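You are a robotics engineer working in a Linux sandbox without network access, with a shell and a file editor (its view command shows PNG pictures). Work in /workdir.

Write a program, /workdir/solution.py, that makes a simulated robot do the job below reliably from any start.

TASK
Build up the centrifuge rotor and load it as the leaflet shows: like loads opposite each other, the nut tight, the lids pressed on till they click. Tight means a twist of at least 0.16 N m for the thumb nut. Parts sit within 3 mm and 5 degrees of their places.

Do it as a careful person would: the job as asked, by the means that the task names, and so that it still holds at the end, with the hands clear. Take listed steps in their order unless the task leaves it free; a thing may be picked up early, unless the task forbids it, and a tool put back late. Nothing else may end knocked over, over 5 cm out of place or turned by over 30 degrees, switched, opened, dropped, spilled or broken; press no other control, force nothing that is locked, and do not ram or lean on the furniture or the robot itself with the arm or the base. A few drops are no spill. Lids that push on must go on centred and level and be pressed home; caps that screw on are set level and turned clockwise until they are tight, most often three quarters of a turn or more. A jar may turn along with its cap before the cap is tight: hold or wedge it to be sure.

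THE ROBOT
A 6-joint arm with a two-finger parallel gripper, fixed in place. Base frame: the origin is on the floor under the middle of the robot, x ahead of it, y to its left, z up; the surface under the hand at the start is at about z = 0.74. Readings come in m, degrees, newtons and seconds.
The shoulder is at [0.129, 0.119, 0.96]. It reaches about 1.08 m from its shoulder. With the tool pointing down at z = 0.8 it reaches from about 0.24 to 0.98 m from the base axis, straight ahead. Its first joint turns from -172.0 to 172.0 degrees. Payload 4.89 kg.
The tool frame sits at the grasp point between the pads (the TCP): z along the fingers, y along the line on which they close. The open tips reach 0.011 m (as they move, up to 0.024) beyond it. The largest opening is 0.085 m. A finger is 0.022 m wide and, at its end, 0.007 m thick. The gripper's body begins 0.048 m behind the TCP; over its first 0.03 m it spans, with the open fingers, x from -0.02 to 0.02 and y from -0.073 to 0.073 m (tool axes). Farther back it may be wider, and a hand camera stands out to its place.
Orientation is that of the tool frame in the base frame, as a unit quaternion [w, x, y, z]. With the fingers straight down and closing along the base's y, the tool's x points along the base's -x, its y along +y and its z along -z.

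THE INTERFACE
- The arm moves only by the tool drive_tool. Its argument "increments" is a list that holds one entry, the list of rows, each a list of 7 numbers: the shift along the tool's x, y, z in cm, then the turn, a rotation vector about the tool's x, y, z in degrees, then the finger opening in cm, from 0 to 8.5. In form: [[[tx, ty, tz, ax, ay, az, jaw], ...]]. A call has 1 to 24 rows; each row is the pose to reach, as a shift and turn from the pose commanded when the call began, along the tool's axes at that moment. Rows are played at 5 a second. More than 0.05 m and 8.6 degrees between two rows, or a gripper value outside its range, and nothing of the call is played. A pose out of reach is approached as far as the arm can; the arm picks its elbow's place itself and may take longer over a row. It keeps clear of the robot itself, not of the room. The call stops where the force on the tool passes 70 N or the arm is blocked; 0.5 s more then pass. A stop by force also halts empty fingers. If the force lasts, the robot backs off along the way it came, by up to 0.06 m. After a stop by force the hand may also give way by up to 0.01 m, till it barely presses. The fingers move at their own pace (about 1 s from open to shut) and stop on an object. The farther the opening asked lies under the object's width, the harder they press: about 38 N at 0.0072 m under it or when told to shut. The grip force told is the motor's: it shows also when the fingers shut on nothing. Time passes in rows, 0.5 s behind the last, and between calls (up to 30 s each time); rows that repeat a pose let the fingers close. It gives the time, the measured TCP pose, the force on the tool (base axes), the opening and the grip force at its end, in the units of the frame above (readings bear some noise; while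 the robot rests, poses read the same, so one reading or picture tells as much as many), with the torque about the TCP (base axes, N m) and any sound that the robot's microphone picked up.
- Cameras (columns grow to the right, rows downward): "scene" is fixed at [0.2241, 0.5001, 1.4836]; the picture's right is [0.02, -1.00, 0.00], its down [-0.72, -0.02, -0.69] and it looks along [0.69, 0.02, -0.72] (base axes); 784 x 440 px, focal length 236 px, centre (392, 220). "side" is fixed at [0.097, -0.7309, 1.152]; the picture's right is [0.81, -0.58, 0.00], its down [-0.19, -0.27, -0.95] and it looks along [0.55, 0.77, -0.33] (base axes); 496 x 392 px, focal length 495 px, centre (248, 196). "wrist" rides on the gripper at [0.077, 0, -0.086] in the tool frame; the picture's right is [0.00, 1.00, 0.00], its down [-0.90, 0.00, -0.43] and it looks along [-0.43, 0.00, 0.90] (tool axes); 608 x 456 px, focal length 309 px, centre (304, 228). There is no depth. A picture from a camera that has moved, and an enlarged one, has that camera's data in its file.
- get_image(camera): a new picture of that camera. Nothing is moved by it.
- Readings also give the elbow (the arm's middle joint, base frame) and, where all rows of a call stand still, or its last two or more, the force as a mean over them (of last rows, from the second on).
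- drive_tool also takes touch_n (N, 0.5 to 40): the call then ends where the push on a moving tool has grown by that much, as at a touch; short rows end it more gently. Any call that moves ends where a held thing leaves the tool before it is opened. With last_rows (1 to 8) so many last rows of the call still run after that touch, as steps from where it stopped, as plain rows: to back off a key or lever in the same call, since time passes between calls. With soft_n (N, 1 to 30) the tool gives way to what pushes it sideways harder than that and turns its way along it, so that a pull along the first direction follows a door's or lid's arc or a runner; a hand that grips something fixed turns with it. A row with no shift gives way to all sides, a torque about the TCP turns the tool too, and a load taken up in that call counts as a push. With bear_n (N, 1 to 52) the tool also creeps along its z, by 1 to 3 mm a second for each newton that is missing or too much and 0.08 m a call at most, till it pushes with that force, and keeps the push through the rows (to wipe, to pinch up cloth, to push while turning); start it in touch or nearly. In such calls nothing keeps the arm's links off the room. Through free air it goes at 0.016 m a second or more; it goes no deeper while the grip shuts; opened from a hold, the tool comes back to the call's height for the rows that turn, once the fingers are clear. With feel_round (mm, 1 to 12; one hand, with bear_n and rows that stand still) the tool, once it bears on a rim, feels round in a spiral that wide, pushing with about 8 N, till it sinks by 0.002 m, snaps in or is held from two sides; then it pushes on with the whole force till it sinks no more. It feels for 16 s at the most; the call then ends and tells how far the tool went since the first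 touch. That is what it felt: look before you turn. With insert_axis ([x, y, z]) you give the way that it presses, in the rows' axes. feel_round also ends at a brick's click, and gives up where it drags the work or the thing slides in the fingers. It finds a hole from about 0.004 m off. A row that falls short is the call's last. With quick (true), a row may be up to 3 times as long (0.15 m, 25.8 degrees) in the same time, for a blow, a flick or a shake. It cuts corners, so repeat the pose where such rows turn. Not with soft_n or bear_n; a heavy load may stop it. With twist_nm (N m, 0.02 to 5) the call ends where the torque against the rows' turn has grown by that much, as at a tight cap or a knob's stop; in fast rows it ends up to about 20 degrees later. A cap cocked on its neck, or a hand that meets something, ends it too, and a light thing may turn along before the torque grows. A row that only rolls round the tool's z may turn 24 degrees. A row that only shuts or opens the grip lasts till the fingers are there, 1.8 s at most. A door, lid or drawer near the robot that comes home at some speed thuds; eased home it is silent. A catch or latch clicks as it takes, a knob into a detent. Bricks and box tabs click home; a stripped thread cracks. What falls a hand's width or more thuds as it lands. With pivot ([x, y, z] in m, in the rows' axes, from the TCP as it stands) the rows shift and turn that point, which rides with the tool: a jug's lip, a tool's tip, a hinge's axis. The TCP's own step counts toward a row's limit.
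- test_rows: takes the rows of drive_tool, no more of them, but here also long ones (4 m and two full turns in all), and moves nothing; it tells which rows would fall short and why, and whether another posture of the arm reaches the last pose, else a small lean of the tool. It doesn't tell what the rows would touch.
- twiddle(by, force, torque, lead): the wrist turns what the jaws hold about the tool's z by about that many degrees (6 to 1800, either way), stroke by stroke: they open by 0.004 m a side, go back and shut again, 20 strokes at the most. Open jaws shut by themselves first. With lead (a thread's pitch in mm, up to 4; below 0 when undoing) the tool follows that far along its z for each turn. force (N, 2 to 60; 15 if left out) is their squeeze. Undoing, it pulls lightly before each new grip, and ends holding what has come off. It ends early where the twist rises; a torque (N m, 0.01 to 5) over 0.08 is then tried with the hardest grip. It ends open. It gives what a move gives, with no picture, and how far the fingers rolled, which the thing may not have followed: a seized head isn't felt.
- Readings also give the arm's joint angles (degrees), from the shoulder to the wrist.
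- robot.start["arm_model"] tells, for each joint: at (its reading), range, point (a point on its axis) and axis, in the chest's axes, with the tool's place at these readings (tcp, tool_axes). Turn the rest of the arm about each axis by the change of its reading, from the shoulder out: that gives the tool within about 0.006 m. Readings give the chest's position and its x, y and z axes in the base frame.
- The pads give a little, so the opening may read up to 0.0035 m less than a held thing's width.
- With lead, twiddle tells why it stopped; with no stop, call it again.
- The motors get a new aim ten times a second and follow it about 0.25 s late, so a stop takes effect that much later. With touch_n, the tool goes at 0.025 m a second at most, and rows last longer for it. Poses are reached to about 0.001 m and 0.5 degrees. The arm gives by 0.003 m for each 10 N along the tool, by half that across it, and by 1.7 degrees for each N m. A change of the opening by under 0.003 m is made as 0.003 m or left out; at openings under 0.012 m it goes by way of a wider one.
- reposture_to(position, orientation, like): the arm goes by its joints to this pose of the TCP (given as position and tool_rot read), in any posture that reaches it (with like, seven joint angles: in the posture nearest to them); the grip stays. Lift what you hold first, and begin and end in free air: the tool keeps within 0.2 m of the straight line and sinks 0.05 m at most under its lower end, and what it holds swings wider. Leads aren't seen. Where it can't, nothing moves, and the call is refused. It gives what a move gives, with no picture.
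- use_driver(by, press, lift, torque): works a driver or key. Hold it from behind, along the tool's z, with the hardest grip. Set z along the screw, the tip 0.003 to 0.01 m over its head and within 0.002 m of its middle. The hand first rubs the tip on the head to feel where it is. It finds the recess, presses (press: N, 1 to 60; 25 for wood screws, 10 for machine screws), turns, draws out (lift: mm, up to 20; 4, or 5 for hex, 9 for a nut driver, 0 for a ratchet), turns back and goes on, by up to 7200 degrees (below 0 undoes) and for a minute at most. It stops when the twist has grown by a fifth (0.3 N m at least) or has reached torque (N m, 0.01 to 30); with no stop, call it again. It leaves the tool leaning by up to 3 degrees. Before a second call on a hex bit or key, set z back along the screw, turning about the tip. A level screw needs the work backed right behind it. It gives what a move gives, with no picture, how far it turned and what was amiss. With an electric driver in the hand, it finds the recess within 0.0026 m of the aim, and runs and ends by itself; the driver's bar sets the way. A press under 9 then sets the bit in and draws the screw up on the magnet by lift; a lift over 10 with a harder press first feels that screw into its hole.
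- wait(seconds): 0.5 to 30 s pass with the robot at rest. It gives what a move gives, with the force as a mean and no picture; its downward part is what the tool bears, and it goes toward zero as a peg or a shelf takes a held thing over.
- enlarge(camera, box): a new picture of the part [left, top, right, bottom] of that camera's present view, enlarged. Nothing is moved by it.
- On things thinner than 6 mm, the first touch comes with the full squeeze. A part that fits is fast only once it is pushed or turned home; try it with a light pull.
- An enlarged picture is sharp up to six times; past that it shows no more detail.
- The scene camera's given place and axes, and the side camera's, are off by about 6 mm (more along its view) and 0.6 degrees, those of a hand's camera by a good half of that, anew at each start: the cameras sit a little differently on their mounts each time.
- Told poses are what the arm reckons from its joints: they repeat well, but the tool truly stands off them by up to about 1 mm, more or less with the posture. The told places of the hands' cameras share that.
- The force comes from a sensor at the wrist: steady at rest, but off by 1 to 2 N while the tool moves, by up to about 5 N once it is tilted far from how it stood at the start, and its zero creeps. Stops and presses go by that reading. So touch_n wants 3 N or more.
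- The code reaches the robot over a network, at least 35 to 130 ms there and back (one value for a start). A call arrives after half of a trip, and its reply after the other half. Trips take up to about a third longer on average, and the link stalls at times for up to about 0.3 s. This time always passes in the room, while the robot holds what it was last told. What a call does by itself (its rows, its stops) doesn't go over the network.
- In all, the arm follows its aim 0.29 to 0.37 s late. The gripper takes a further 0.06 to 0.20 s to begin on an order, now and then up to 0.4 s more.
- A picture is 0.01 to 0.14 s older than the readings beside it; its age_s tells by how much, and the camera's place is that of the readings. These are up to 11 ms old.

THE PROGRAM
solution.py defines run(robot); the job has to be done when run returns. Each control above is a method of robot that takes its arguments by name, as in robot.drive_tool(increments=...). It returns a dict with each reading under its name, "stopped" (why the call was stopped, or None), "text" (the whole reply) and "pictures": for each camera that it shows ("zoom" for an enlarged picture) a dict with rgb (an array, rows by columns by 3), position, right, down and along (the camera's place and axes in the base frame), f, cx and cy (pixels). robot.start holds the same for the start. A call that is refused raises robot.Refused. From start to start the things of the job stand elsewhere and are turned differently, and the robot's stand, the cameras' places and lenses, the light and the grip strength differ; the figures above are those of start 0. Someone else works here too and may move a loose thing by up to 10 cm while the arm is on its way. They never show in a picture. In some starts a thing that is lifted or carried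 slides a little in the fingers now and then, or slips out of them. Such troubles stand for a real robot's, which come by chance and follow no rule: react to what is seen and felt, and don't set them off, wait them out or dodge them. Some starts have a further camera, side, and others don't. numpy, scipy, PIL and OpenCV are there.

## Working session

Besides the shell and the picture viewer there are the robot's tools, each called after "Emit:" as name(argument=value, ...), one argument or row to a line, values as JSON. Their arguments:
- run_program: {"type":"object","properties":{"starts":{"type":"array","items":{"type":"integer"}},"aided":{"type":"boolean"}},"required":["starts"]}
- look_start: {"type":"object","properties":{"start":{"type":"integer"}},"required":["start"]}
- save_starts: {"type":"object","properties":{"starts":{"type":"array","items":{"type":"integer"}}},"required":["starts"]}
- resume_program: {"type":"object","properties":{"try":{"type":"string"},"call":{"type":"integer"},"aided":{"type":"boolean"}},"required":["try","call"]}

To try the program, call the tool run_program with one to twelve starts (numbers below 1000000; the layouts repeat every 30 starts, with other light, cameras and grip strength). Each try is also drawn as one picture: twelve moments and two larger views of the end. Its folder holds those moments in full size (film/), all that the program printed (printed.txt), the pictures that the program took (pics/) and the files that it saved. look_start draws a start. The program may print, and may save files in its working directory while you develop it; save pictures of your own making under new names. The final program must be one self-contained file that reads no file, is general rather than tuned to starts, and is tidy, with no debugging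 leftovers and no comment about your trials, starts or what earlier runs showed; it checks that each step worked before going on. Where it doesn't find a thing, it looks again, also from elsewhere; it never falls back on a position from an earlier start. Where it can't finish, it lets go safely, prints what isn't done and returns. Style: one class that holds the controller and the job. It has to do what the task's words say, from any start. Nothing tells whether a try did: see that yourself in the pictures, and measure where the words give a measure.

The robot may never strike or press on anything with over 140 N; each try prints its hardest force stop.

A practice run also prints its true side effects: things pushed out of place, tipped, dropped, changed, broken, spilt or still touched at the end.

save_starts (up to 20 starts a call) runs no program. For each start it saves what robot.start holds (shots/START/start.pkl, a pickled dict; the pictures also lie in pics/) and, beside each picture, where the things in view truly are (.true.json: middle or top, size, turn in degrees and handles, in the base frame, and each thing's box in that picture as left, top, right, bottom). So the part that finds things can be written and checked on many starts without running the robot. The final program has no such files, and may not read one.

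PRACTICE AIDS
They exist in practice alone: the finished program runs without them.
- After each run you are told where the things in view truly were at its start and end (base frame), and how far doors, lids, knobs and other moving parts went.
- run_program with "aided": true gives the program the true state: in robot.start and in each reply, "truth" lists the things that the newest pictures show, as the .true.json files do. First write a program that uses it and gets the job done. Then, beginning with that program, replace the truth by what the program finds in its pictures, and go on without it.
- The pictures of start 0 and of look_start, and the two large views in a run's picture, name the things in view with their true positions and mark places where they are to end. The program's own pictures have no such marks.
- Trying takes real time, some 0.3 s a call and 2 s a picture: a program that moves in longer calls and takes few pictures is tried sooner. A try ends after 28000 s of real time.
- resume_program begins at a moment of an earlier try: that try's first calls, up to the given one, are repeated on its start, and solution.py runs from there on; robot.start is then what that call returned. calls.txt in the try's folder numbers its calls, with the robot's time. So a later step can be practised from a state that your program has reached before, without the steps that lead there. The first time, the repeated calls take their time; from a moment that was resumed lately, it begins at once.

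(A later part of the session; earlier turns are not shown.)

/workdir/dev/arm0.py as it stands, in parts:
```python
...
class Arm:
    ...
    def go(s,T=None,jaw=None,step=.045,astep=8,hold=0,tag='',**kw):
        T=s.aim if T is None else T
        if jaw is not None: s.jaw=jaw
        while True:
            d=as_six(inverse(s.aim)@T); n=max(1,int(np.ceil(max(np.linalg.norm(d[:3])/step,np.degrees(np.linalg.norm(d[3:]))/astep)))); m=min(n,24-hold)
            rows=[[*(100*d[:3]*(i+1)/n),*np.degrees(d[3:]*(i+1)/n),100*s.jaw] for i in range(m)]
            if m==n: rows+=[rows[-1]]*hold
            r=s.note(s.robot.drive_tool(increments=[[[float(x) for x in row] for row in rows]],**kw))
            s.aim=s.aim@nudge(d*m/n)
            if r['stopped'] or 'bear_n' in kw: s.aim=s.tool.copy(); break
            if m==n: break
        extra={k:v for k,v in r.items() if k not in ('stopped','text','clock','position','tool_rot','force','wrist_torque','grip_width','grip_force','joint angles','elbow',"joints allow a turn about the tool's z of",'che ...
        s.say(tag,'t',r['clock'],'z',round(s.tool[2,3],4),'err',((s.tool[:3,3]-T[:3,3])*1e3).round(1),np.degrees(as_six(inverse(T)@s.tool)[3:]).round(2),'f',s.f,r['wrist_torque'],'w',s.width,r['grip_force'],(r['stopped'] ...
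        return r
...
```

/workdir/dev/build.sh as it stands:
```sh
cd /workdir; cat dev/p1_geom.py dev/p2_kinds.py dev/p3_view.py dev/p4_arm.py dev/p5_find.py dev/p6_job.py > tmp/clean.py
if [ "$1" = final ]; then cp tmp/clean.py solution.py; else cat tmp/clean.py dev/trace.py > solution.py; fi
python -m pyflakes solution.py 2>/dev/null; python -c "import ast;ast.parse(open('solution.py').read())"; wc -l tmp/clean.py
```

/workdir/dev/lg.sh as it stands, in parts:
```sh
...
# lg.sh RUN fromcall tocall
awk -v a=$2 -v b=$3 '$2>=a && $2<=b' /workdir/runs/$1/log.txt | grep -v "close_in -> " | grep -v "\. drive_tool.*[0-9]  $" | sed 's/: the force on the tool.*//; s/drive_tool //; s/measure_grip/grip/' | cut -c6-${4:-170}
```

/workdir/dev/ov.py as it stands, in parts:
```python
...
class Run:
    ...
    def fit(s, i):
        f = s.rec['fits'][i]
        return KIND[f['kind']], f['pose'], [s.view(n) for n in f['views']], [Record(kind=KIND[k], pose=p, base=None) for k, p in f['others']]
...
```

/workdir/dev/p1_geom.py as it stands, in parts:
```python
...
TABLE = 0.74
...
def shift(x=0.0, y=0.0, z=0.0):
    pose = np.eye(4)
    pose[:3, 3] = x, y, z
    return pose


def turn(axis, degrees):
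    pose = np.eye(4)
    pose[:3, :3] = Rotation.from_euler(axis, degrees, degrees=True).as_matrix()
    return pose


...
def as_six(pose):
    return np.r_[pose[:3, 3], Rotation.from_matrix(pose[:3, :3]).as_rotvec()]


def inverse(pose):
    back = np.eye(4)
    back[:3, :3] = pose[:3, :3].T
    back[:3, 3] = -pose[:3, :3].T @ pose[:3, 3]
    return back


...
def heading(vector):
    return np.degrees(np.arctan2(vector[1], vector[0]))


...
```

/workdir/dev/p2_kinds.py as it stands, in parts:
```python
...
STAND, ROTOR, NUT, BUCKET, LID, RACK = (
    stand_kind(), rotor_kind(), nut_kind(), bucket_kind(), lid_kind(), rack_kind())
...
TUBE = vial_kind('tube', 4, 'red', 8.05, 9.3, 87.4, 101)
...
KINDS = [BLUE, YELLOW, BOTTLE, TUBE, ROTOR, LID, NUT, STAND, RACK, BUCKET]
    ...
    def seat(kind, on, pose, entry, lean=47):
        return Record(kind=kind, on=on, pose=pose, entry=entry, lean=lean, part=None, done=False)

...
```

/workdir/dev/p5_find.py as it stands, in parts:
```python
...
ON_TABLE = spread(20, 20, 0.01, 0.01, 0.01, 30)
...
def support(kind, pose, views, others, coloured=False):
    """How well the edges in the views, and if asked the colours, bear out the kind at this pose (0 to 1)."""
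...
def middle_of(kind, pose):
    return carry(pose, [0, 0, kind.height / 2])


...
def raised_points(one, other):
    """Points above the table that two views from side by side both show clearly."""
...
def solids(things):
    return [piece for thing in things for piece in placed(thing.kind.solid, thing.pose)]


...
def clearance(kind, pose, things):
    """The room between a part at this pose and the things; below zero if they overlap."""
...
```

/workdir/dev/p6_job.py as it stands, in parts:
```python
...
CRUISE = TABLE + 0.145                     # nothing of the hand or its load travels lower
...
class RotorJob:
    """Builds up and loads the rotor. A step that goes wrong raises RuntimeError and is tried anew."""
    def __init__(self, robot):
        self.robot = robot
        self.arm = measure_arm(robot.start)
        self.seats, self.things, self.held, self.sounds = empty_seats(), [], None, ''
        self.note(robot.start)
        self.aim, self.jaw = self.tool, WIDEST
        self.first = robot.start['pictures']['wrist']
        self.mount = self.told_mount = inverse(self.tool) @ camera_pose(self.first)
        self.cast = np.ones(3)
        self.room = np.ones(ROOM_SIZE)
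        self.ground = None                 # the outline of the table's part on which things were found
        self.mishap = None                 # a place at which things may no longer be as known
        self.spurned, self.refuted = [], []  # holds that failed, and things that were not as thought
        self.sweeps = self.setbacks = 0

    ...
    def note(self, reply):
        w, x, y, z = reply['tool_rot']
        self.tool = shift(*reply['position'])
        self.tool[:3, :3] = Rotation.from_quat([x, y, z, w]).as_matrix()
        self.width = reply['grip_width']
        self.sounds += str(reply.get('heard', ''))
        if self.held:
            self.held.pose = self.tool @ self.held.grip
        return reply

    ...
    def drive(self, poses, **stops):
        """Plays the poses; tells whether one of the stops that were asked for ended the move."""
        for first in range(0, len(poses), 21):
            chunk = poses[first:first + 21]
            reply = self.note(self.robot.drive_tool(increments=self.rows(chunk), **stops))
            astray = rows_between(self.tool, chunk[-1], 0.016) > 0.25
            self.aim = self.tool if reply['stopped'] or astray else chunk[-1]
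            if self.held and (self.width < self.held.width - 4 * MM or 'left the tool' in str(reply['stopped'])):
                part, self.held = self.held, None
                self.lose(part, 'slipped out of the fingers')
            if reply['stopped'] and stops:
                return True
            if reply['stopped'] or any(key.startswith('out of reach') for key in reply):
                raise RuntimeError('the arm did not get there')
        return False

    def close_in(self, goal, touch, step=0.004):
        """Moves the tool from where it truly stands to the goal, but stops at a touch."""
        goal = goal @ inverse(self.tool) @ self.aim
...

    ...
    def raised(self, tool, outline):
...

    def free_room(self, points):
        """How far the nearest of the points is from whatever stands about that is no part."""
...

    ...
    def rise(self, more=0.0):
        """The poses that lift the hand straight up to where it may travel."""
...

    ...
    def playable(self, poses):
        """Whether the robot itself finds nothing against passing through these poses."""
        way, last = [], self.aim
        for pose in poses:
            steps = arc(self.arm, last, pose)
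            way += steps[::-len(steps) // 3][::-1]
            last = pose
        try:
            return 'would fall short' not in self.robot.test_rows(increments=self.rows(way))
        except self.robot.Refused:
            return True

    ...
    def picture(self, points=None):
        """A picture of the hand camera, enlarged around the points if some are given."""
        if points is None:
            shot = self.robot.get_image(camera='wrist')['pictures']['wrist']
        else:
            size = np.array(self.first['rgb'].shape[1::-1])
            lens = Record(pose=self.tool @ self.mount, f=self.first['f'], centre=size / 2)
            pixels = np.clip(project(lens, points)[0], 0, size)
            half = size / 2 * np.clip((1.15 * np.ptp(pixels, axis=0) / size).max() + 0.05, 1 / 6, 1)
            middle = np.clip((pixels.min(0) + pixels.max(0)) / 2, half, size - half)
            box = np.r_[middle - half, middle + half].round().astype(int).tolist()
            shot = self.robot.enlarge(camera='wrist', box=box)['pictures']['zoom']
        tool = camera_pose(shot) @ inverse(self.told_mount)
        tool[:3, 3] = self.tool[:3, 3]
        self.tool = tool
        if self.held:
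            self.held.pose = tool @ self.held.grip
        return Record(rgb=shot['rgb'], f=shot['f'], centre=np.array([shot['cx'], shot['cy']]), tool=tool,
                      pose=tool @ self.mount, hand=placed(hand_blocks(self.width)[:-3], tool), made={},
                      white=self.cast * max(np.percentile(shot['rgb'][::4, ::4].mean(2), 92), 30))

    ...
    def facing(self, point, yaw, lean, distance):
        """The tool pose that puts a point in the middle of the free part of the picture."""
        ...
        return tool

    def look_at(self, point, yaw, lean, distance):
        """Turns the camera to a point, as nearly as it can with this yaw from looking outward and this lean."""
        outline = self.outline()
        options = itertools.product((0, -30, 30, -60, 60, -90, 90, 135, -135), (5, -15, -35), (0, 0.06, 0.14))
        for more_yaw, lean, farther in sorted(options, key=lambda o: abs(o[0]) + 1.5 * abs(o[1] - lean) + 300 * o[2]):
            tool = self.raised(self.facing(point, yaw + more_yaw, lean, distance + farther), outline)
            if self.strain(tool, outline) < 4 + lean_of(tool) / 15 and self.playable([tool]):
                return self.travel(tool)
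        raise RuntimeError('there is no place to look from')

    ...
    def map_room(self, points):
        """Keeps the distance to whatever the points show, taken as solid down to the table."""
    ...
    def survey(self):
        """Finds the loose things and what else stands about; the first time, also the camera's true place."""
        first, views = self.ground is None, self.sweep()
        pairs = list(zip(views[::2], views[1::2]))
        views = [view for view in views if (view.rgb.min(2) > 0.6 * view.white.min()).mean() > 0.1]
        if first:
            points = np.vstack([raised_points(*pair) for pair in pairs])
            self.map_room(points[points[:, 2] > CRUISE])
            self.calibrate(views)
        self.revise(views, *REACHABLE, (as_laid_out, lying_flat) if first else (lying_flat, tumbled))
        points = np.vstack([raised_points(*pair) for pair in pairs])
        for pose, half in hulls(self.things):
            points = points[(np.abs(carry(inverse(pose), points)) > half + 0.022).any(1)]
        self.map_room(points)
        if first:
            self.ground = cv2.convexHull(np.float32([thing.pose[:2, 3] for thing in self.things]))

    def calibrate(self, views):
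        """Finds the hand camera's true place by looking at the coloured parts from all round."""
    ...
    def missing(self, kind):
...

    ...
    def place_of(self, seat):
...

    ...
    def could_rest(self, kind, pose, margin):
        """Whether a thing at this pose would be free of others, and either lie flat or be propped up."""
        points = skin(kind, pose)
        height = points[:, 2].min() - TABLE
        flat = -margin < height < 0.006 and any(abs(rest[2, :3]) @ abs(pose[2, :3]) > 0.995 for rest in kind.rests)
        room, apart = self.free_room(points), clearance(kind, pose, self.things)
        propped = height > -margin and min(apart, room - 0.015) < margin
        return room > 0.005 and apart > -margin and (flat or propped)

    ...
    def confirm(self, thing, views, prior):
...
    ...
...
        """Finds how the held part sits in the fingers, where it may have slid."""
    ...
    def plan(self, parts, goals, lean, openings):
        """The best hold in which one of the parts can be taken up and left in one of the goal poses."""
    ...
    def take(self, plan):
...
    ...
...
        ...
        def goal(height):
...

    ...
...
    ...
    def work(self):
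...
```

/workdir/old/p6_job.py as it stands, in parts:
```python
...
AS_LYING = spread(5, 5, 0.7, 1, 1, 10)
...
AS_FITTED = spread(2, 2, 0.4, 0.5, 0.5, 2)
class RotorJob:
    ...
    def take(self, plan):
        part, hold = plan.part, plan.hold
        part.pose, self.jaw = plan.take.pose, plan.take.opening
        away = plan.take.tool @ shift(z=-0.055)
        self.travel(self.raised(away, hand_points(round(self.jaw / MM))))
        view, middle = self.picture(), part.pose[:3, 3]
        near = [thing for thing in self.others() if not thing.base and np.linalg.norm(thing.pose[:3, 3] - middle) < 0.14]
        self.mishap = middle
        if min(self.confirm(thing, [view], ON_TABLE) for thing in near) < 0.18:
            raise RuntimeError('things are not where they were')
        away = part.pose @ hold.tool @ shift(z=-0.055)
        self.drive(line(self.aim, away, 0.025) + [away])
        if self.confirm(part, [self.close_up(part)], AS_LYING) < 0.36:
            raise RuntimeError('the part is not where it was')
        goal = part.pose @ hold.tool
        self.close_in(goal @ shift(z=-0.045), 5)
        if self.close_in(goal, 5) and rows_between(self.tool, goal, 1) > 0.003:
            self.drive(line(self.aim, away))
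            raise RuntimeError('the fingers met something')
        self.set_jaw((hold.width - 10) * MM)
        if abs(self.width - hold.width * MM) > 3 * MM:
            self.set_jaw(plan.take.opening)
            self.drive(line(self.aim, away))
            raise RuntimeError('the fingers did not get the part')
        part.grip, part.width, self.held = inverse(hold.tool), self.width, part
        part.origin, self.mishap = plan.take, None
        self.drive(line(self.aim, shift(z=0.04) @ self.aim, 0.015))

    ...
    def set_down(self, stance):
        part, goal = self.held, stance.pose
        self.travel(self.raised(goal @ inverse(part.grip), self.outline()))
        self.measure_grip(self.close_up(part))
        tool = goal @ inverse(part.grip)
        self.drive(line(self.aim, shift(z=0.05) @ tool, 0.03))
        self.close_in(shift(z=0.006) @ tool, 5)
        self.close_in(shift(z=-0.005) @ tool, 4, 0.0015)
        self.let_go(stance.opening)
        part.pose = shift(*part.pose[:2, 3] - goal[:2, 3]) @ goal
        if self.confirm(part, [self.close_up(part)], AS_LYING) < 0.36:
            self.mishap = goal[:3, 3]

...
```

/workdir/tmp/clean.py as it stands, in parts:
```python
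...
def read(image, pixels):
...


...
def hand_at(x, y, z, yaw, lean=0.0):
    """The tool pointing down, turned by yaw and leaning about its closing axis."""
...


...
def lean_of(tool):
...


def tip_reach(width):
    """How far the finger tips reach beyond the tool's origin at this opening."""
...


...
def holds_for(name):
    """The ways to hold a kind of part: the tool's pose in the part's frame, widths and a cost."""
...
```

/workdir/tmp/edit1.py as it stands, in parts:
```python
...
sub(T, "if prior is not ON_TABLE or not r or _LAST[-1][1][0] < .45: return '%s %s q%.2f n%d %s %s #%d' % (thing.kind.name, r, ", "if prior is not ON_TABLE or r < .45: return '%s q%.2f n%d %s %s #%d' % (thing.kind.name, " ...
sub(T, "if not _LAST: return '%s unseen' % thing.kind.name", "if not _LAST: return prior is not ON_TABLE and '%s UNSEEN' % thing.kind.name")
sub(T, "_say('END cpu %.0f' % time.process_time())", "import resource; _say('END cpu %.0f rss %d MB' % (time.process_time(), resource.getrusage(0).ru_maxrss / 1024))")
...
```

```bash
            self.identify(patch, KINDS, rests, least)
        for seat in self.open_seats():
            any(self.occupy(seat, part) for part in self.loose(seat.kind) if part.kind is not LID)

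    def follow(self, stand, patch):
        """Finds the stand anew, and takes along what has been built on it."""
        built = [stand] + [thing for thing in self.things if thing.seated]
        self.things = [thing for thing in self.things if not thing.seated]
        self.identify(patch, [STAND], as_laid_out, 0.6)
        if not self.missing(STAND):
            found = self.things.pop().pose
            change = found @ turn('z', -90 * round(heading((inverse(stand.pose) @ found)[:, 0]) / 90))
            change = change @ inverse(stand.pose)
            for thing in built:
                thing.pose = change @ thing.pose
        self.things += built

    def confirm(self, thing, views, prior):
        """Refines a thing's pose, and tells how well the views bear it out (nan if they don't show its place)."""
        kind, pose, hiders = thing.kind, thing.pose, self.hiders(thing)
        views = [view for view in views if len(showing(view, kind, pose, view.hand + hiders))
                 > max(18, 0.1 * kind.edges[:, 12].sum())]
        if not views:
            return np.nan
        starts = [(0, pose)] + [(0.03, end_for_end(kind, pose))] * int(abs(pose[2, 2]) < 0.5)
        starts += [(0.08, shift(*0.008 * turn('z', a)[:3, 0]) @ pose) for a in range(0, 360, 60)]
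        score, pose = best_fit(kind, starts, views, hiders, prior)
        if score > self.bar():
            thing.pose = pose
        return score

    def bar(self):
        """The support from which on a fit is believed; less is asked each time that it has led nowhere."""
        return max(0.28, 0.4 - 0.03 * len(self.refuted))

    def measure_grip(self):
        """Finds how the held part sits in the fingers, where it may have slid."""
        part = self.held
        view = self.close_up(part)
        frame = view.tool @ shift(z=tip_reach(self.width) - 0.008)
        falls = [unit(-tool[2, :3] * [1, 0, 1]) for tool in (view.tool, part.origin.tool)]
        prior = AS_HELD + sum(np.outer(*[np.r_[2 * MM * fall, 0, 0, 0]] * 2) for fall in falls)
        moves = [(0, np.eye(4))]
        moves += [(0.02, shift(*slide * MM * fall)) for slide in (4, 8, 12) for fall in falls]
        moves += [(0.1, shift(x * MM, 0, z * MM) @ turn('y', swing)) for x, z, swing
                  in itertools.product(range(-12, 13, 4), (-4, 0, 4, 8), (0, -5, 5, -10, 10))]
        taken = inverse(frame) @ view.tool @ inverse(part.hold.tool)
        starts = [(handicap, frame @ move @ taken) for handicap, move in moves]
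        score, pose = best_fit(part.kind, starts, [view], self.hiders(part), prior, frame)
        if score > 0.3:
            part.pose, part.grip = pose, inverse(view.tool) @ pose

    # ------------------------------------------------------------ planning

    def strain(self, tool, outline, part=None):
        """What speaks against a tool pose: lean, joints near their ends, little room. Infinite if it can't be."""
        room = self.headroom(tool, outline)
        if room is None or room < 0.006:
            return np.inf
        angles, points, others = joints_for(self.arm, tool), carry(tool, outline), self.others(part)
        loose = gap(points, hulls(thing for thing in others if thing.kind.grips and not thing.seated), 0.012)
        firm = gap(points, hulls(thing for thing in others if not thing.kind.grips or thing.seated), 0.005)
        firm, slack = min(firm, points[:, 2].min() - TABLE - MM), self.slack(angles)
        if slack < 8 or not 20 < angles[4] < 160 or loose < 0.002 or firm < 0.3 * MM:
            return np.inf
        return (lean_of(tool) / 15 + 3 * abs(tool[2, 1]) + max(0, 25 - slack) / 8 + (angles[5] / 200) ** 2
                + max(0, 0.035 - room) / 0.006 + (0.012 - loose) / 0.003 + (1 - firm / 0.005) ** 2)

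    def stance(self, part, poses, hold, openings, lean):
        """The best of the poses for the part to be taken up or left in, with this hold."""
        best = Record(cost=np.inf)
        closed = hand_points(hold.width)
        loaded = np.vstack([closed, skin(part.kind, inverse(hold.tool))])
        for pose, (rank, opening) in itertools.product(poses, enumerate(openings)):
            tool = pose @ hold.tool
            if lean_of(tool) > lean or lean_of(tool) / 15 + 3 * abs(tool[2, 1]) + rank >= best.cost:
                continue
            opened, away = hand_points(opening), tool @ shift(z=-0.055)
            cost = 0
            for stop, outline in [(tool, np.vstack([closed, opened])), (self.raised(tool, loaded), loaded),
                                  (self.raised(away, opened), opened), (away, opened),
                                  (tool @ shift(z=-0.025), opened), (shift(z=0.04) @ tool, closed)]:
                cost = max(cost, rank + self.strain(stop, outline, part))
                if cost >= best.cost:
                    break
            else:
                best = Record(cost=cost, pose=pose, tool=tool, opening=opening * MM, high=self.raised(tool, loaded))
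        return best

    def plan(self, parts, goals, lean, openings):
        """The best hold in which one of the parts can be taken up and left in one of the goal poses."""
        def workable(plan):
            return self.playable([plan.take.high, plan.take.tool, plan.take.high, plan.leave.high, plan.leave.tool])

        kind, options = parts[0].kind, []
        spins = [turn('z', a) for a in range(0, 360, kind.period or 30)]
        for part, hold in itertools.product(parts, holds_for(kind.name)):
            poses = [part.pose @ spin for spin in spins]
            leans = [min(lean_of(pose @ hold.tool) for pose in side) for side in (poses, goals[:48])]
            cost = hold.cost + 1.5 * sum(hold is other for other in self.spurned)
            if leans[0] < 65 and leans[1] < lean:
                options.append((cost + sum(leans) / 15, cost, part, hold, poses))
        plans, ends = [], {}
        for bound, cost, part, hold, poses in sorted(options, key=lambda option: option[0]):
            while plans and plans[0].cost < bound + 0.6:
                best = plans.pop(0)
                if workable(best):
                    return best
            if id(hold) not in ends:
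                ends[id(hold)] = self.stance(part, goals, hold, [hold.width + extra for extra in openings], lean)
            if ends[id(hold)].cost < np.inf:
                take = self.stance(part, poses, hold, hold.openings, 65)
                if take.cost < np.inf:
                    plans.append(Record(cost=cost + take.cost + ends[id(hold)].cost,
                                        part=part, hold=hold, take=take, leave=ends[id(hold)]))
                    plans.sort(key=lambda entry: entry.cost)
        return next(filter(workable, plans), None)

    def free_spots(self, part):
        """A few places on the table with room all round, the handiest first."""
        spots, blocks = [], hulls(self.others(part))
        for x, y in itertools.product(np.arange(0.1, 1.0, 0.03), np.arange(-0.8, 0.8, 0.03)):
            radius = np.hypot(x - self.arm.foot[0], y)
            if 0.35 < radius < 0.75 and cv2.pointPolygonTest(self.ground, (x, y), True) > 0.02:
                column = np.array([[x, y, TABLE + z] for z in (0.01, 0.06, 0.15)])
                room = min(gap(column, blocks, 0.2), self.free_room(column) - 0.04) - part.kind.radius
                if room > 0.025:
                    spots.append((np.hypot(*column[0, :2] - part.pose[:2, 3]) + abs(radius - 0.55)
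                                  + 5 * max(0, 0.08 - room), x, y))
        chosen = []
        for _, x, y in sorted(spots):
            if len(chosen) < 3 and all(np.hypot(x - u, y - v) > 0.1 for u, v in chosen):
                chosen.append((x, y))
        return chosen

    def plan_relay(self, parts):
        """A plan to set one of the parts down where it is easier to take: upright, or else top to the robot."""
        parts = sorted(parts, key=lambda part: np.linalg.norm(part.pose[:2, 3] - self.tool[:2, 3]))
        for upright, part in itertools.product((True, False), parts):
            if upright and part.kind is TUBE:
                continue
            turns = itertools.product(*(range(0, 360, 30), [0]) if upright else ((-90, -60, -120), (0, 180)))
            goals = [shift(x, y, TABLE) @ turn('z', heading([x, y]) + yaw) @ part.kind.rests[not upright]
                     @ turn('z', spin) for (x, y), (yaw, spin) in itertools.product(self.free_spots(part), turns)]
            plan = goals and self.plan([part], goals, 62, (14, 8))
            if plan:
                return plan
        return None

    # ------------------------------------------------------------ handling

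    def take(self, plan):
        """Looks at the part from close by, grips it and lifts it."""
        part, hold = plan.part, plan.hold
        part.pose = plan.take.pose
        self.drive(self.rise())
        self.jaw = plan.take.opening
        self.travel(self.raised(plan.take.tool @ shift(z=-0.055), hand_points(round(self.jaw / MM))))
        view = self.picture()
        for thing in self.others():
            if not thing.seated and np.linalg.norm(thing.pose[:3, 3] - part.pose[:3, 3]) < 0.14:
                if self.confirm(thing, [view], ON_TABLE) < 0.22 and not any(
                        rows_between(thing.pose, other.pose, 0.005) < 1 for other in self.refuted):
                    self.refuted.append(thing)
                    self.lose(thing, 'is not where it was')
        away = self.reach_for(plan) @ shift(z=-0.055)
        self.drive(line(self.aim, away, 0.025) + [away])
        if self.confirm(part, [self.close_up(part)], AS_LYING) < self.bar():
            self.refuted.append(part)
            self.lose(part, 'is not where it was')
        goal = self.reach_for(plan)
        self.close_in(goal @ shift(z=-0.045), 5)
        met = self.close_in(goal, 5) and rows_between(self.tool, goal, 1) > 0.003
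        if not met:
            self.set_jaw((hold.width - 10) * MM)
        if met or abs(self.width - hold.width * MM) > 3 * MM:
            self.spurned.append(hold)
            self.back_off(plan.take.opening)
            self.lose(part, 'did not come between the fingers')
        part.hold, part.grip, part.width, self.held = hold, inverse(hold.tool), self.width, part
        part.origin = Record(pose=part.pose, tool=goal, opening=plan.take.opening)
        self.drive(line(self.aim, shift(z=0.04) @ self.aim, 0.015))

    def reach_for(self, plan):
        """The tool pose that takes the part as it is now known to lie, if the plan still holds."""
        tool = plan.part.pose @ plan.hold.tool
        change = rows_between(tool, plan.take.tool, 0.01)
        if change > 2 or change > 0.3 and self.strain(tool, hand_points(round(self.jaw / MM)), plan.part) == np.inf:
            raise RuntimeError('the %s lies otherwise than thought' % plan.part.kind.name)
        return tool

    def let_go(self, opening):
        self.held = None
        self.back_off(opening)

    def set_down(self, stance):
        """Leaves the held part in a pose on the table or on what it was taken from."""
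        part, goal = self.held, stance.pose
        self.travel(self.raised(goal @ inverse(part.grip), self.outline()))
        self.measure_grip()
        tool = goal @ inverse(part.grip)
        self.drive(line(self.aim, shift(z=0.1 if part.kind is TUBE and goal[2, 2] > 0.9 else 0.03) @ tool, 0.03))
        if not self.close_in(shift(z=0.006) @ tool, 5):
            self.close_in(shift(z=-0.005) @ tool, 4, 0.0015)
        self.let_go(stance.opening)
        part.pose = shift(*part.pose[:2, 3] - goal[:2, 3]) @ goal
        if self.confirm(part, [self.close_up(part)], AS_LYING) < self.bar():
            self.lose(part, 'did not stay where it was left')

    def insert(self, plan, seat, offset):
        """Lowers the held part to the seat, and tells whether it got there; if not, lifts it clear again."""
        part, base = self.held, self.base_of(seat)

        def goal(height):
            return shift(*offset + height * UP) @ self.place_of(seat) @ plan.spin @ inverse(part.grip)

        high = self.raised(goal(seat.entry + 0.02), self.outline())
        aside = shift(*-0.04 * unit(high[:3, 0] * [1, 1, 0])) @ high
        self.travel(aside if self.strain(aside, self.outline()) < plan.leave.cost + 3 else high)
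        if self.confirm(base, [self.close_up(base)], AS_FITTED) < self.bar() and not any(
                base is other for other in self.refuted):
            self.refuted.append(base)
            self.mishap = base.pose[:3, 3]
            raise RuntimeError('the %s is not where it was' % base.kind.name)
        self.measure_grip()
        self.drive(line(self.aim, self.raised(goal(seat.entry + 0.02), self.outline())))
        self.close_in(goal(seat.entry + 0.008), 6, 0.005)
        self.drive([self.aim])
        self.measure_grip()
        self.sounds = ''
        self.close_in(goal(seat.entry + 0.003), 6)
        self.close_in(goal(0.004), 8)
        self.close_in(goal(-0.004), 6, 0.0015)
        left = self.tool[2, 3] - goal(0)[2, 3]
        if left < 0.003 if part.kind is not LID else left < 0.004 and self.press_home():
            return True
        self.drive(line(self.aim, shift(z=seat.entry + 0.014 - left) @ self.aim, 0.015))
        return False

    def press_home(self):
        """Presses on the held lid until it clicks."""
        for force in (26, 36):
            if 'snap' not in self.sounds and 'click' not in self.sounds:
                self.close_in(shift(z=-0.02) @ self.tool, force, 0.0015)
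        return 'snap' in self.sounds or 'click' in self.sounds

    def load(self, plan, seat):
        """Takes a part to its seat, and sees that it stays there."""
        part, plan.spin = plan.part, inverse(self.place_of(seat)) @ plan.leave.pose
        self.take(plan)
        offsets = [np.zeros(3)] * 2 + [1.2 * MM * turn('z', a)[:3, 0] for a in (0, 120, 240)]
        if not any(self.insert(plan, seat, offset) for offset in offsets):
            self.spurned.append(plan.hold)
            raise RuntimeError('the %s does not go in' % part.kind.name)
        self.let_go(plan.leave.opening)
        part.pose = self.place_of(seat) @ plan.spin
        if self.confirm(part, [self.close_up(part)], AS_FITTED) < 0.28 or not self.occupy(seat, part):
            self.lose(part, 'is not in its seat')

    def fetch(self, seat):
        """Fills the seat, or else moves a part so that the seat can be filled next."""
        parts = self.loose(seat.kind)
        goals = [self.place_of(seat) @ turn('z', a) for a in range(0, 360, seat.kind.period or 30)]
        strays = [part for part in parts if part.stray]
        hemming = [thing for thing in self.things if thing.kind.grips and not thing.seated and thing.kind is not
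                   seat.kind and any(clearance(part.kind, part.pose, [thing]) < 0.045 for part in parts)]
        for group in filter(None, (strays, parts, hemming)):
            plan = group is not hemming and self.plan(group, goals, seat.lean, (8, 4))
            if plan:
                return self.load(plan, seat)
            plan = self.plan_relay(group)
            if plan:
                self.take(plan)
                return self.set_down(plan.leave)
        self.mishap = parts[0].pose[:3, 3]
        raise RuntimeError('there is no way to take a %s' % seat.kind.name)

    def tighten(self, seat):
        """Runs the nut down its stud until it is tight on the rotor."""
        nut, hub = seat.part, seat.on.part.pose[:3, 3] + ROTOR.height * UP
        tool = hand_at(*hub[:2], nut.pose[2, 3] + 0.005 + tip_reach(0.03), heading(hub - self.arm.foot))
        self.jaw = 0.042
        self.travel(self.raised(tool, self.outline()))
        self.drive(line(self.aim, shift(z=0.02) @ tool))
        self.close_in(tool, 5)
        for _ in range(4):
            reply = self.note(self.robot.twiddle(by=1800, force=15, torque=0.3, lead=1.5))
            self.aim, self.jaw = self.tool, self.width
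            tight = 'rose to the torque' in str(reply['stopped'])
            if tight or self.tool[2, 3] - tip_reach(0.03) < hub[2] + 0.002:
                break
        self.back_off(0.042)
        starts = [(0, shift(*hub + height * MM * UP)) for height in (0, 3, 6, 9)]
        prior = spread(0.5, 0.5, 3, 0.5, 0.5, 1)
        score, nut.pose = best_fit(NUT, starts, [self.close_up(nut)], self.hiders(nut), prior)
        if score < 0.3 and not tight:
            seat.part = None
            self.lose(nut, 'is not on its stud')
        if not tight or nut.pose[2, 3] > hub[2] + 0.003:
            raise RuntimeError('the nut is not tight')
        seat.done = True

    # ------------------------------------------------------------ the whole job

    def advance(self, seat):
        """Takes the next step toward filling the seat."""
        if self.held:
            self.set_down(self.held.origin)
        elif self.ground is None:
            self.survey()
            if any(map(self.missing, KINDS)):
                self.survey()
        elif self.mishap is not None:
            self.search(self.mishap)
        elif seat.part:
            self.tighten(seat)
        elif self.loose(seat.kind) and self.base_of(seat):
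            self.fetch(seat)
        else:
            self.setbacks += 4
            self.survey()

    def withdraw(self):
        """Leaves what is still held on whatever lies below, and takes the hand out of the way."""
        with contextlib.suppress(RuntimeError, self.robot.Refused):
            if self.held:
                self.set_down(self.held.origin)
        with contextlib.suppress(RuntimeError, self.robot.Refused):
            if self.held:
                self.close_in(shift(z=TABLE - self.tool[2, 3]) @ self.tool, 5)
                self.let_go(self.width + 0.012)
        with contextlib.suppress(RuntimeError, self.robot.Refused):
            self.drive(self.rise(0.06))

    def work(self):
        for seat in self.seats:
            self.spurned, self.refuted, self.setbacks = [], [], 0
            for _ in range(50):
                if seat.done or self.setbacks > 14:
                    break
                try:
                    self.advance(seat)
                except (RuntimeError, self.robot.Refused) as trouble:
                    print('Setback: %s.' % trouble)
                    self.setbacks += 1
            if not seat.done:
                break
        self.withdraw()
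        undone = collections.Counter(seat.kind.name for seat in self.seats if not seat.done)
        print('Not fitted: %s.' % ', '.join('%d x %s' % (count, name) for name, count in undone.items())
              if undone else 'The rotor is built up and loaded.')


def run(robot):
    RotorJob(robot).work()
E
python - <<'E'
p='/workdir/dev/p5_find.py'; s=open(p).read()
s=s.replace("def camera_mount(mount, views, marks, things):","def camera_mount(mount, views, marks):").replace("solids(thing for thing in things if thing is not mark)","solids(other for other in marks if other is not mark)")
s=s.replace('''def level_map(''','''def patch_of(views, low, high):
    """The part of the table between two corners, as these views show it."""
    size = tuple(int(count) for count in (np.array(high) - low) / CELL)
    return Record(views=views, low=np.array(low), size=size, maps={})


def level_map(''')
open(p,'w').write(s)
p='/workdir/dev/p1_geom.py'; s=open(p).read()
s=s.replace("import functools\n","import collections\nimport contextlib\nimport functools\n")
open(p,'w').write(s)
E
sh dev/build.sh final
```

```text
1520 tmp/clean.py
```

```bash
cd /workdir && python - <<'E'
p='dev/p6_job.py'; s=open(p).read()
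def rep(a,b):
    global s
    assert s.count(a)==1,(s.count(a),a); s=s.replace(a,b)
rep('''        if first:
            points = np.vstack([raised_points(*pair) for pair in pairs])
            self.map_room(points[points[:, 2] > CRUISE])
            self.calibrate(views)
''','''        points = np.vstack([raised_points(*pair) for pair in pairs])
        self.map_room(points[points[:, 2] > CRUISE])
        if first:
            self.calibrate(views)
            points = np.vstack([raised_points(*pair) for pair in pairs])
''')
rep('''(lying_flat, tumbled))
        points = np.vstack([raised_points(*pair) for pair in pairs])
''','''(lying_flat, tumbled))
''')
rep('''        room, apart = self.free_room(points), clearance(kind, pose, self.things)
        propped = height > -margin and min(apart, room - 0.015) < margin
        return room > 0.005 and apart > -margin and (flat or propped)''','''        apart = clearance(kind, pose, self.things)
        propped = height > -margin and min(apart, self.free_room(points) - 0.015) < margin
        return apart > -margin and (flat or propped) and self.free_room(middle_of(kind, pose)[None]) > 0.012''')
rep('''        part.pose = plan.take.pose
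        self.drive(self.rise())
        self.jaw = plan.take.opening
''','''        part.pose, self.jaw = plan.take.pose, plan.take.opening
''')
rep('''shift(z=0.1 if part.kind is TUBE and goal[2, 2] > 0.9 else 0.03) @ tool, 0.03))
        if not self.close_in(shift(z=0.006) @ tool, 5):
            self.close_in(shift(z=-0.005) @ tool, 4, 0.0015)''','''shift(z=0.05) @ tool, 0.03))
        self.close_in(shift(z=0.006) @ tool, 5)
        self.close_in(shift(z=-0.005) @ tool, 4, 0.0015)''')
rep('''        for more_yaw, lean, farther in sorted(options, key=lambda o: abs(o[0]) + 1.5 * abs(o[1] - lean) + 300 * o[2]):
            tool = self.raised(self.facing(point, yaw + more_yaw, lean, distance + farther), outline)''','''        for turned, leaning, farther in sorted(options, key=lambda o: abs(o[0]) + 1.5 * abs(o[1] - lean) + 300 * o[2]):
            tool = self.raised(self.facing(point, yaw + turned, leaning, distance + farther), outline)''')
open(p,'w').write(s)
E
cat > dev/trace.py <<'E'


# ================================================================ DEV HARNESS
import pickle, time, traceback, os, json, random
_T0 = time.time(); _LOG = open('log.txt', 'w', buffering=1); _REC = dict(replies=[], fits=[], views=[], revise=[]); _DEPTH = [0]; _NPIC = [0]; _NCALL = [0]
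_CFG = json.load(open('/workdir/tmp/cfg.json')) if os.path.exists('/workdir/tmp/cfg.json') else {}
def _say(*a): print('%4d %4d' % (time.time() - _T0, _NCALL[0]), ' ' * _DEPTH[0], *a, file=_LOG)
def _p(T): return '[%.1f %.1f %.1f|%.0f t%.1f]' % (*(T[:3, 3] * 1e3 - [0, 0, 740]), heading(T[:, 0]), np.degrees(np.arccos(np.clip(T[2, 2], -1, 1))))
def _d(A, B):
    six = as_six(inverse(A) @ B); return '(%.1f %.1f %.1f|%.1f %.1f %.1f)' % (*six[:3] * 1e3, *np.degrees(six[3:]))
class _Robot:
    def __init__(s, r): s.r = r; s.start = r.start; s.Refused = r.Refused; s.clock = 0
    def __getattr__(s, name):
        def call(**kw):
            _NCALL[0] += 1
            try: r = getattr(s.r, name)(**kw)
            except s.Refused as e:
                _say('REFUSED', name, str(e)[:200]); _REC['replies'].append((name, kw, 'refused')); raise
            if name in ('get_image', 'enlarge'): _NPIC[0] += 1
            s.clock = r.get('clock', s.clock)
            _REC['replies'].append((name, kw, {k: ({c: {a: b for a, b in p.items() if a != 'rgb'} for c, p in v.items()} if k == 'pictures' else v) for k, v in r.items()}))
            extra = {k: v for k, v in r.items() if k in ('heard', 'would fall short', 'fingers rolled') or k.startswith('out of')}
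            if name in ('drive_tool', 'twiddle') and (r['stopped'] or extra):
                _say('.', name[:5], *[v for k, v in kw.items() if k != 'increments'], 'z %.1f' % (r['position'][2] * 1e3 - 740), r['force'], r['wrist_torque'], r['grip_width'], (r['stopped'] or '').replace('the force on the tool', 'F')[:60 if 'force on' not in (r['stopped'] or '') else 20], str(extra or '')[:150])
            elif extra: _say('.', name, str(extra)[:150])
            return r
        return call
def _trace(name, before=None, after=None):
    f = getattr(RotorJob, name)
    def g(self, *a, **k):
        pre = before(self, *a, **k) if before else None
        if isinstance(pre, str): _say(name, pre)
        _DEPTH[0] += 1
        try: r = f(self, *a, **k)
        except RuntimeError as e:
            if not getattr(e, 'said', 0): _say('!!', name, e, 'clock', self.robot.clock); e.said = 1
            raise
        finally: _DEPTH[0] -= 1
        if after:
            t = after(self, r, pre, *a, **k)
            if t: _say(name, '->', t)
        return r
    setattr(RotorJob, name, g)
_best_fit = best_fit; _LAST = []
def best_fit(kind, starts, views, others, prior, frame=None):
    r = _best_fit(kind, starts, views, others, prior, frame)
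    _REC['fits'].append(dict(call=_NCALL[0], kind=kind.name, pose=r[1], score=r[0], start=starts[0][1], prior=prior, frame=frame, views=[v.n for v in views], hiders=others))
    _LAST[:] = [(r, starts[0][1], frame)]; return r
def _pic(self, r, pre, *a):
    r.n = _NPIC[0] - 1; _REC['views'].append(dict(n=r.n, tool=r.tool, f=r.f, centre=r.centre, width=self.width, white=r.white, mount=self.mount, call=_NCALL[0], held=self.held and self.held.kind.name))
def _confirm(self, r, pre, thing, views, prior):
    if not _LAST: return prior is not ON_TABLE and '%s UNSEEN' % thing.kind.name
    if prior is not ON_TABLE or r < .45: return '%s q%.2f %s %s #%d' % (thing.kind.name, r, _p(_LAST[0][0][1]), _d(_LAST[0][1], _LAST[0][0][1]), len(_REC['fits']) - 1)
def _grip(self, r, pre):
    (q, B), A, F = _LAST[0]
    return 'q%.2f %s foot %s #%d' % (q, _d(np.eye(4), inverse(F) @ B @ inverse(A) @ F), (F[:3, :3].T @ (B[:3, 3] - A[:3, 3]) * 1e3).round(1), len(_REC['fits']) - 1)
def _things(self, *a, **k): return ' '.join('%s%s' % (t.kind.name[:3], _p(t.pose)) for t in self.things if not t.seated) + ' missing ' + str([k.name for k in KINDS if self.missing(k)])
class _P(pickle.Pickler):
    def persistent_id(s, o):
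        for k in KINDS:
            if o is k: return k.name
class _U(pickle.Unpickler):
    def persistent_load(s, n): return next(k for k in KINDS if k.name == n)
def _state(self): return {k: (v if k != 'first' else dict(v, rgb=np.broadcast_to(np.uint8(0), v['rgb'].shape)[..., :0])) for k, v in vars(self).items() if k not in ('robot', 'room')}
def _snap(self, tag):
    os.makedirs('snap', exist_ok=True); key = id(self.room), self.sweeps
    if _REC.get('roomkey') != key: _REC['roomkey'] = key; _REC['room'] = 'room%d.npy' % _NCALL[0]; np.save('snap/' + _REC['room'], self.room.astype(np.float16))
    _P(open('snap/%s%d.pkl' % (tag, _NCALL[0]), 'wb')).dump((_state(self), _REC['room']))
def _advance(self, seat):
    _snap(self, 'a')
    if _CFG.get('until') and seat.kind.name == _CFG['until']: raise KeyError('until')
    return '======== %s %d clock %s' % (seat.kind.name, [s is seat for s in self.seats].index(True), self.robot.clock)
def _revise(self, views, low, high, ways):
    _snap(self, 'r'); _REC['revise'].append(dict(call=_NCALL[0], views=[v.n for v in views], low=low, high=high, ways=[w.__name__ for w in ways], white=[v.white for v in views]))
_trace('picture', None, _pic)
_trace('confirm', lambda s, t, v, p: _LAST.clear(), _confirm)
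_trace('measure_grip', None, _grip)
_trace('revise', _revise, lambda s, *a: s.ground is None and _things(s) or 'missing %s' % [k.name for k in KINDS if s.missing(k)])
_trace('add', None, lambda s, r, pre, k, p: s.ground is not None and k.name + _p(p))
_trace('survey', lambda s: '')
_trace('search', lambda s, p: str(p.round(3)))
_trace('calibrate', None, lambda s, *a: '%s %s' % ((s.mount[:3, 3] * 1e3).round(2), _d(s.told_mount, s.mount)))
_trace('advance', _advance)
_trace('occupy', None, lambda s, r, pre, seat, part: r and 'seat err ' + _d(s.place_of(seat) @ turn('z', 0 if not part.kind.period else part.kind.period * round(heading((inverse(s.place_of(seat)) @ part.pose)[:, 0]) / part.kind.period)), part.pose))
_trace('plan', None, lambda s, r, *a: 'none' if not r else 'cost %.1f (hold %.1f w%d take %.1f o%d lean %d leave %.1f o%d lean %d) %s' % (r.cost, r.hold.cost, r.hold.width, r.take.cost, r.take.opening * 1e3, lean_of(r.take.tool), r.leave.cost, r.leave.opening * 1e3, lean_of(r.leave.tool), _p(r.part.pose)))
_trace('take', None, lambda s, *a: 'width %.1f clock %s' % (s.width * 1e3, s.robot.clock))
_trace('insert', None, lambda s, r, pre, plan, seat, off: '%s left %.1f' % (r, 1e3 * (s.held.pose[2, 3] - s.place_of(seat)[2, 3])))
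_trace('tighten', None, lambda s, r, pre, seat: 'q%.2f %s' % (_LAST[0][0][0], _p(seat.part.pose)))
for _n in ('set_down', 'travel', 'look_at', 'load', 'fetch'): _trace(_n)
_print = print
def print(*a, **k):
    if 'file' in k or not str(a[0]).startswith('Setback'): _print(*a, **k)
def run(robot):
    wrapped = _Robot(robot)
    try:
        if _CFG.get('resume'):
            folder, call = _CFG['resume']; _NCALL[0] = call
            state, room = _U(open('/workdir/runs/%s/snap/a%d.pkl' % (folder, call), 'rb')).load()
            job = RotorJob.__new__(RotorJob); vars(job).update(state); job.robot = wrapped
            job.room = np.load('/workdir/runs/%s/snap/%s' % (folder, room)).astype(float)
        else: job = RotorJob(wrapped)
        if _CFG.get('hook'): exec(open(_CFG['hook']).read(), globals()); hook(job)
        job.work()
    except Exception: _say(traceback.format_exc()); print(traceback.format_exc()[-100:])
    finally:
        import resource; _say('END clock %s cpu %.0f rss %d MB' % (wrapped.clock, time.process_time(), resource.getrusage(0).ru_maxrss / 1024))
        _REC['start'] = robot.start; pickle.dump(_REC, open('rec.pkl', 'wb'))
E
echo '{}' > tmp/cfg.json; sh dev/build.sh
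cat > tmp/reg.py <<'E'
# offline regression of confirm / measure_grip on the old recordings
import sys; sys.path.insert(0,'dev')
from ov import *
import collections
stats=collections.defaultdict(list)
for name in sys.argv[1:]:
    r=Run(name); job=RotorJob.__new__(RotorJob); job.refuted=[]; job.held=None; prev=None
    for i,f in enumerate(r.rec['fits']):
        k,pose,views,others=r.fit(i)
        if len(views)>1: continue
        v=views[0]
        t=Record(kind=k,pose=pose); job.things=others+[t]
        if f['tag']=='confirm':
            if v.f<320: continue
            z=pose[2,3]-TABLE
            q=job.confirm(t,views,AS_LYING if z<.008 or abs(pose[2,2])<.5 else AS_FITTED); d=as_six(inverse(pose)@t.pose)
            stats['c '+k.name].append(q)
            if not q>.5 or np.abs(d[:3]).max()>.002: print(name,i,'confirm',k.name,'%.2f'%q,(d[:3]*1e3).round(1),np.degrees(d[3:]).round(1))
        else:
            def dist(h):
                g=h.tool; best=9
                six=as_six(inverse(v.tool@inverse(g))@pose)
                a=(v.tool@inverse(g))[:3,2]
                return np.degrees(np.arccos(np.clip(a[2],-1,1)))/5+abs(h.width-v.width*1e3)+h.cost
            if prev is None or prev[0] is not k or f['call']-prev[2]>8: h=min(holds_for(k.name),key=dist)
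            else: h=prev[1]
            prev=(k,h,f['call'])
            t.hold=h; t.origin=Record(tool=hand_at(0,0,0,0,0)@turn('y',0) if k is LID else v.tool); t.grip=inverse(h.tool); job.held=t; job.width=v.width; job.close_up=lambda p:v
            job.measure_grip(); job.held=None
            q=support(k,t.pose,views,solids(others)); F=shift(z=tip_reach(v.width)-.008); d=as_six(inverse(F)@t.grip@h.tool@F)
            stats['g '+k.name].append(q)
            if q<.5 or np.abs(d[:3]).max()>.0015 or np.degrees(np.abs(d[3:])).max()>1: print(name,i,'grip',k.name,'%.2f'%q,(d[:3]*1e3).round(1),np.degrees(d[3:]).round(1))
for k in sorted(stats): print(k,len(stats[k]),np.nanpercentile(stats[k],[0,10,50,100]).round(2),np.isnan(stats[k]).sum())
E
time python tmp/reg.py 013_start27 012_start2 013_start4 2>&1 | tail -90
```

```text
1518 tmp/clean.py
013_start27 18 grip bucket 0.78 [ 0.4 -0.   3.6] [ 0.2 -0.1 -0.1]
013_start27 19 grip bucket 0.79 [ 0.4 -0.   3.6] [ 0.1 -0.1 -0.1]
013_start27 24 grip bucket 0.72 [ 0.2 -0.   3.6] [ 0.  -0.  -0.1]
013_start27 25 grip bucket 0.79 [ 0.2 -0.   3.1] [ 0.  -0.1 -0.1]
013_start27 31 grip bucket 0.84 [ 0.2 -0.   4.4] [-0.1 -0.  -0. ]
013_start27 32 grip bucket 0.79 [ 0.1 -0.   4.3] [-0.1 -0.  -0. ]
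013_start27 39 grip bucket 0.81 [ 1.4 -0.   6.2] [ 0.1 -0.  -0. ]
013_start27 116 grip lid 0.58 [-5.6 -0.1  3.2] [0.1 0.  0. ]
012_start2 10 grip nut 0.00 [0. 0. 0.] [0. 0. 0.]
012_start2 17 grip bucket 0.79 [-0.2 -0.2  3.8] [-0.  -0.  -0.1]
012_start2 18 grip bucket 0.83 [ 0.  -0.2  3.6] [-0.  0. -0.]
012_start2 25 grip bucket 0.80 [ 0.1 -0.2  4.4] [ 0.  0. -0.]
012_start2 26 grip bucket 0.80 [ 0.1 -0.2  4.3] [0. 0. 0.]
012_start2 31 grip bucket 0.79 [ 0.5 -0.2  4.3] [ 0. -0.  0.]
012_start2 32 grip bucket 0.79 [ 0.2 -0.2  4.5] [0.1 0.  0.1]
012_start2 37 grip bucket 0.82 [ 0.  -0.2  4.6] [ 0.1 -0.   0.1]
012_start2 38 grip bucket 0.82 [ 0.  -0.2  4.6] [0.1 0.  0.1]
012_start2 79 confirm tube 0.51 [-0.6 -5.1  0. ] [ 0.  -0.   0.3]
012_start2 83 confirm tube 0.45 [-0.3 -4.2 -0.2] [-0.1 -0.   0. ]
012_start2 85 grip tube 0.63 [-0.9 -0.   4.9] [-0.   0.2 -0. ]
012_start2 86 grip tube 0.56 [ 0.4 -0.1 -2. ] [0.1 0.  0. ]
013_start4 18 grip bucket 0.78 [ 0.2 -0.1  4.7] [ 0.  -0.1 -0. ]
013_start4 19 grip bucket 0.77 [ 0.2 -0.1  4.8] [ 0.  -0.1 -0. ]
013_start4 24 grip bucket 0.80 [ 0.2 -0.1  3.7] [ 0.2  0.  -0. ]
013_start4 25 grip bucket 0.77 [ 0.2 -0.1  3.8] [ 0.3  0.1 -0. ]
013_start4 30 grip bucket 0.79 [ 0.1 -0.1  8.8] [-0.  0. -0.]
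013_start4 31 grip bucket 0.78 [ 0.  -0.1  8.8] [ 0.1  0.  -0. ]
013_start4 36 grip bucket 0.78 [ 0.1 -0.1  4.2] [-0.1 -0.1 -0.1]
013_start4 37 grip bucket 0.80 [ 0.1 -0.1  4.2] [-0.1 -0.1 -0. ]
013_start4 52 grip blue adapter 0.72 [-0.4 -0.1  4.3] [-0.   0.1 -0. ]
013_start4 53 grip blue adapter 0.73 [-0.3 -0.1  4.3] [ 0.   0.1 -0. ]
c blue adapter 22 [0.76 0.83 0.89 0.96] 0
c bottle 4 [0.63 0.65 0.69 0.72] 0
c bucket 36 [0.55 0.73 0.8  0.88] 0
c lid 13 [0.53 0.54 0.56 0.8 ] 0
c nut 9 [0.88 0.88 0.9  0.93] 0
c rotor 21 [0.68 0.7  0.73 0.82] 0
c stand 2 [0.63 0.63 0.65 0.66] 0
c tube 9 [0.45 0.49 0.81 0.93] 0
c yellow adapter 15 [0.82 0.83 0.88 0.93] 0
g blue adapter 12 [0.69 0.71 0.75 0.8 ] 0
g bottle 16 [0.63 0.64 0.68 0.81] 0
g bucket 25 [0.72 0.77 0.79 0.84] 0
g lid 1 [0.58 0.58 0.58 0.58] 0
g nut 6 [0.   0.46 0.94 0.94] 0
g rotor 6 [0.7  0.7  0.72 0.84] 0
g tube 31 [0.56 0.59 0.84 0.93] 0
g yellow adapter 12 [0.76 0.76 0.78 0.82] 0
real	0m33.842s
user	0m34.832s
sys	0m1.876s
```

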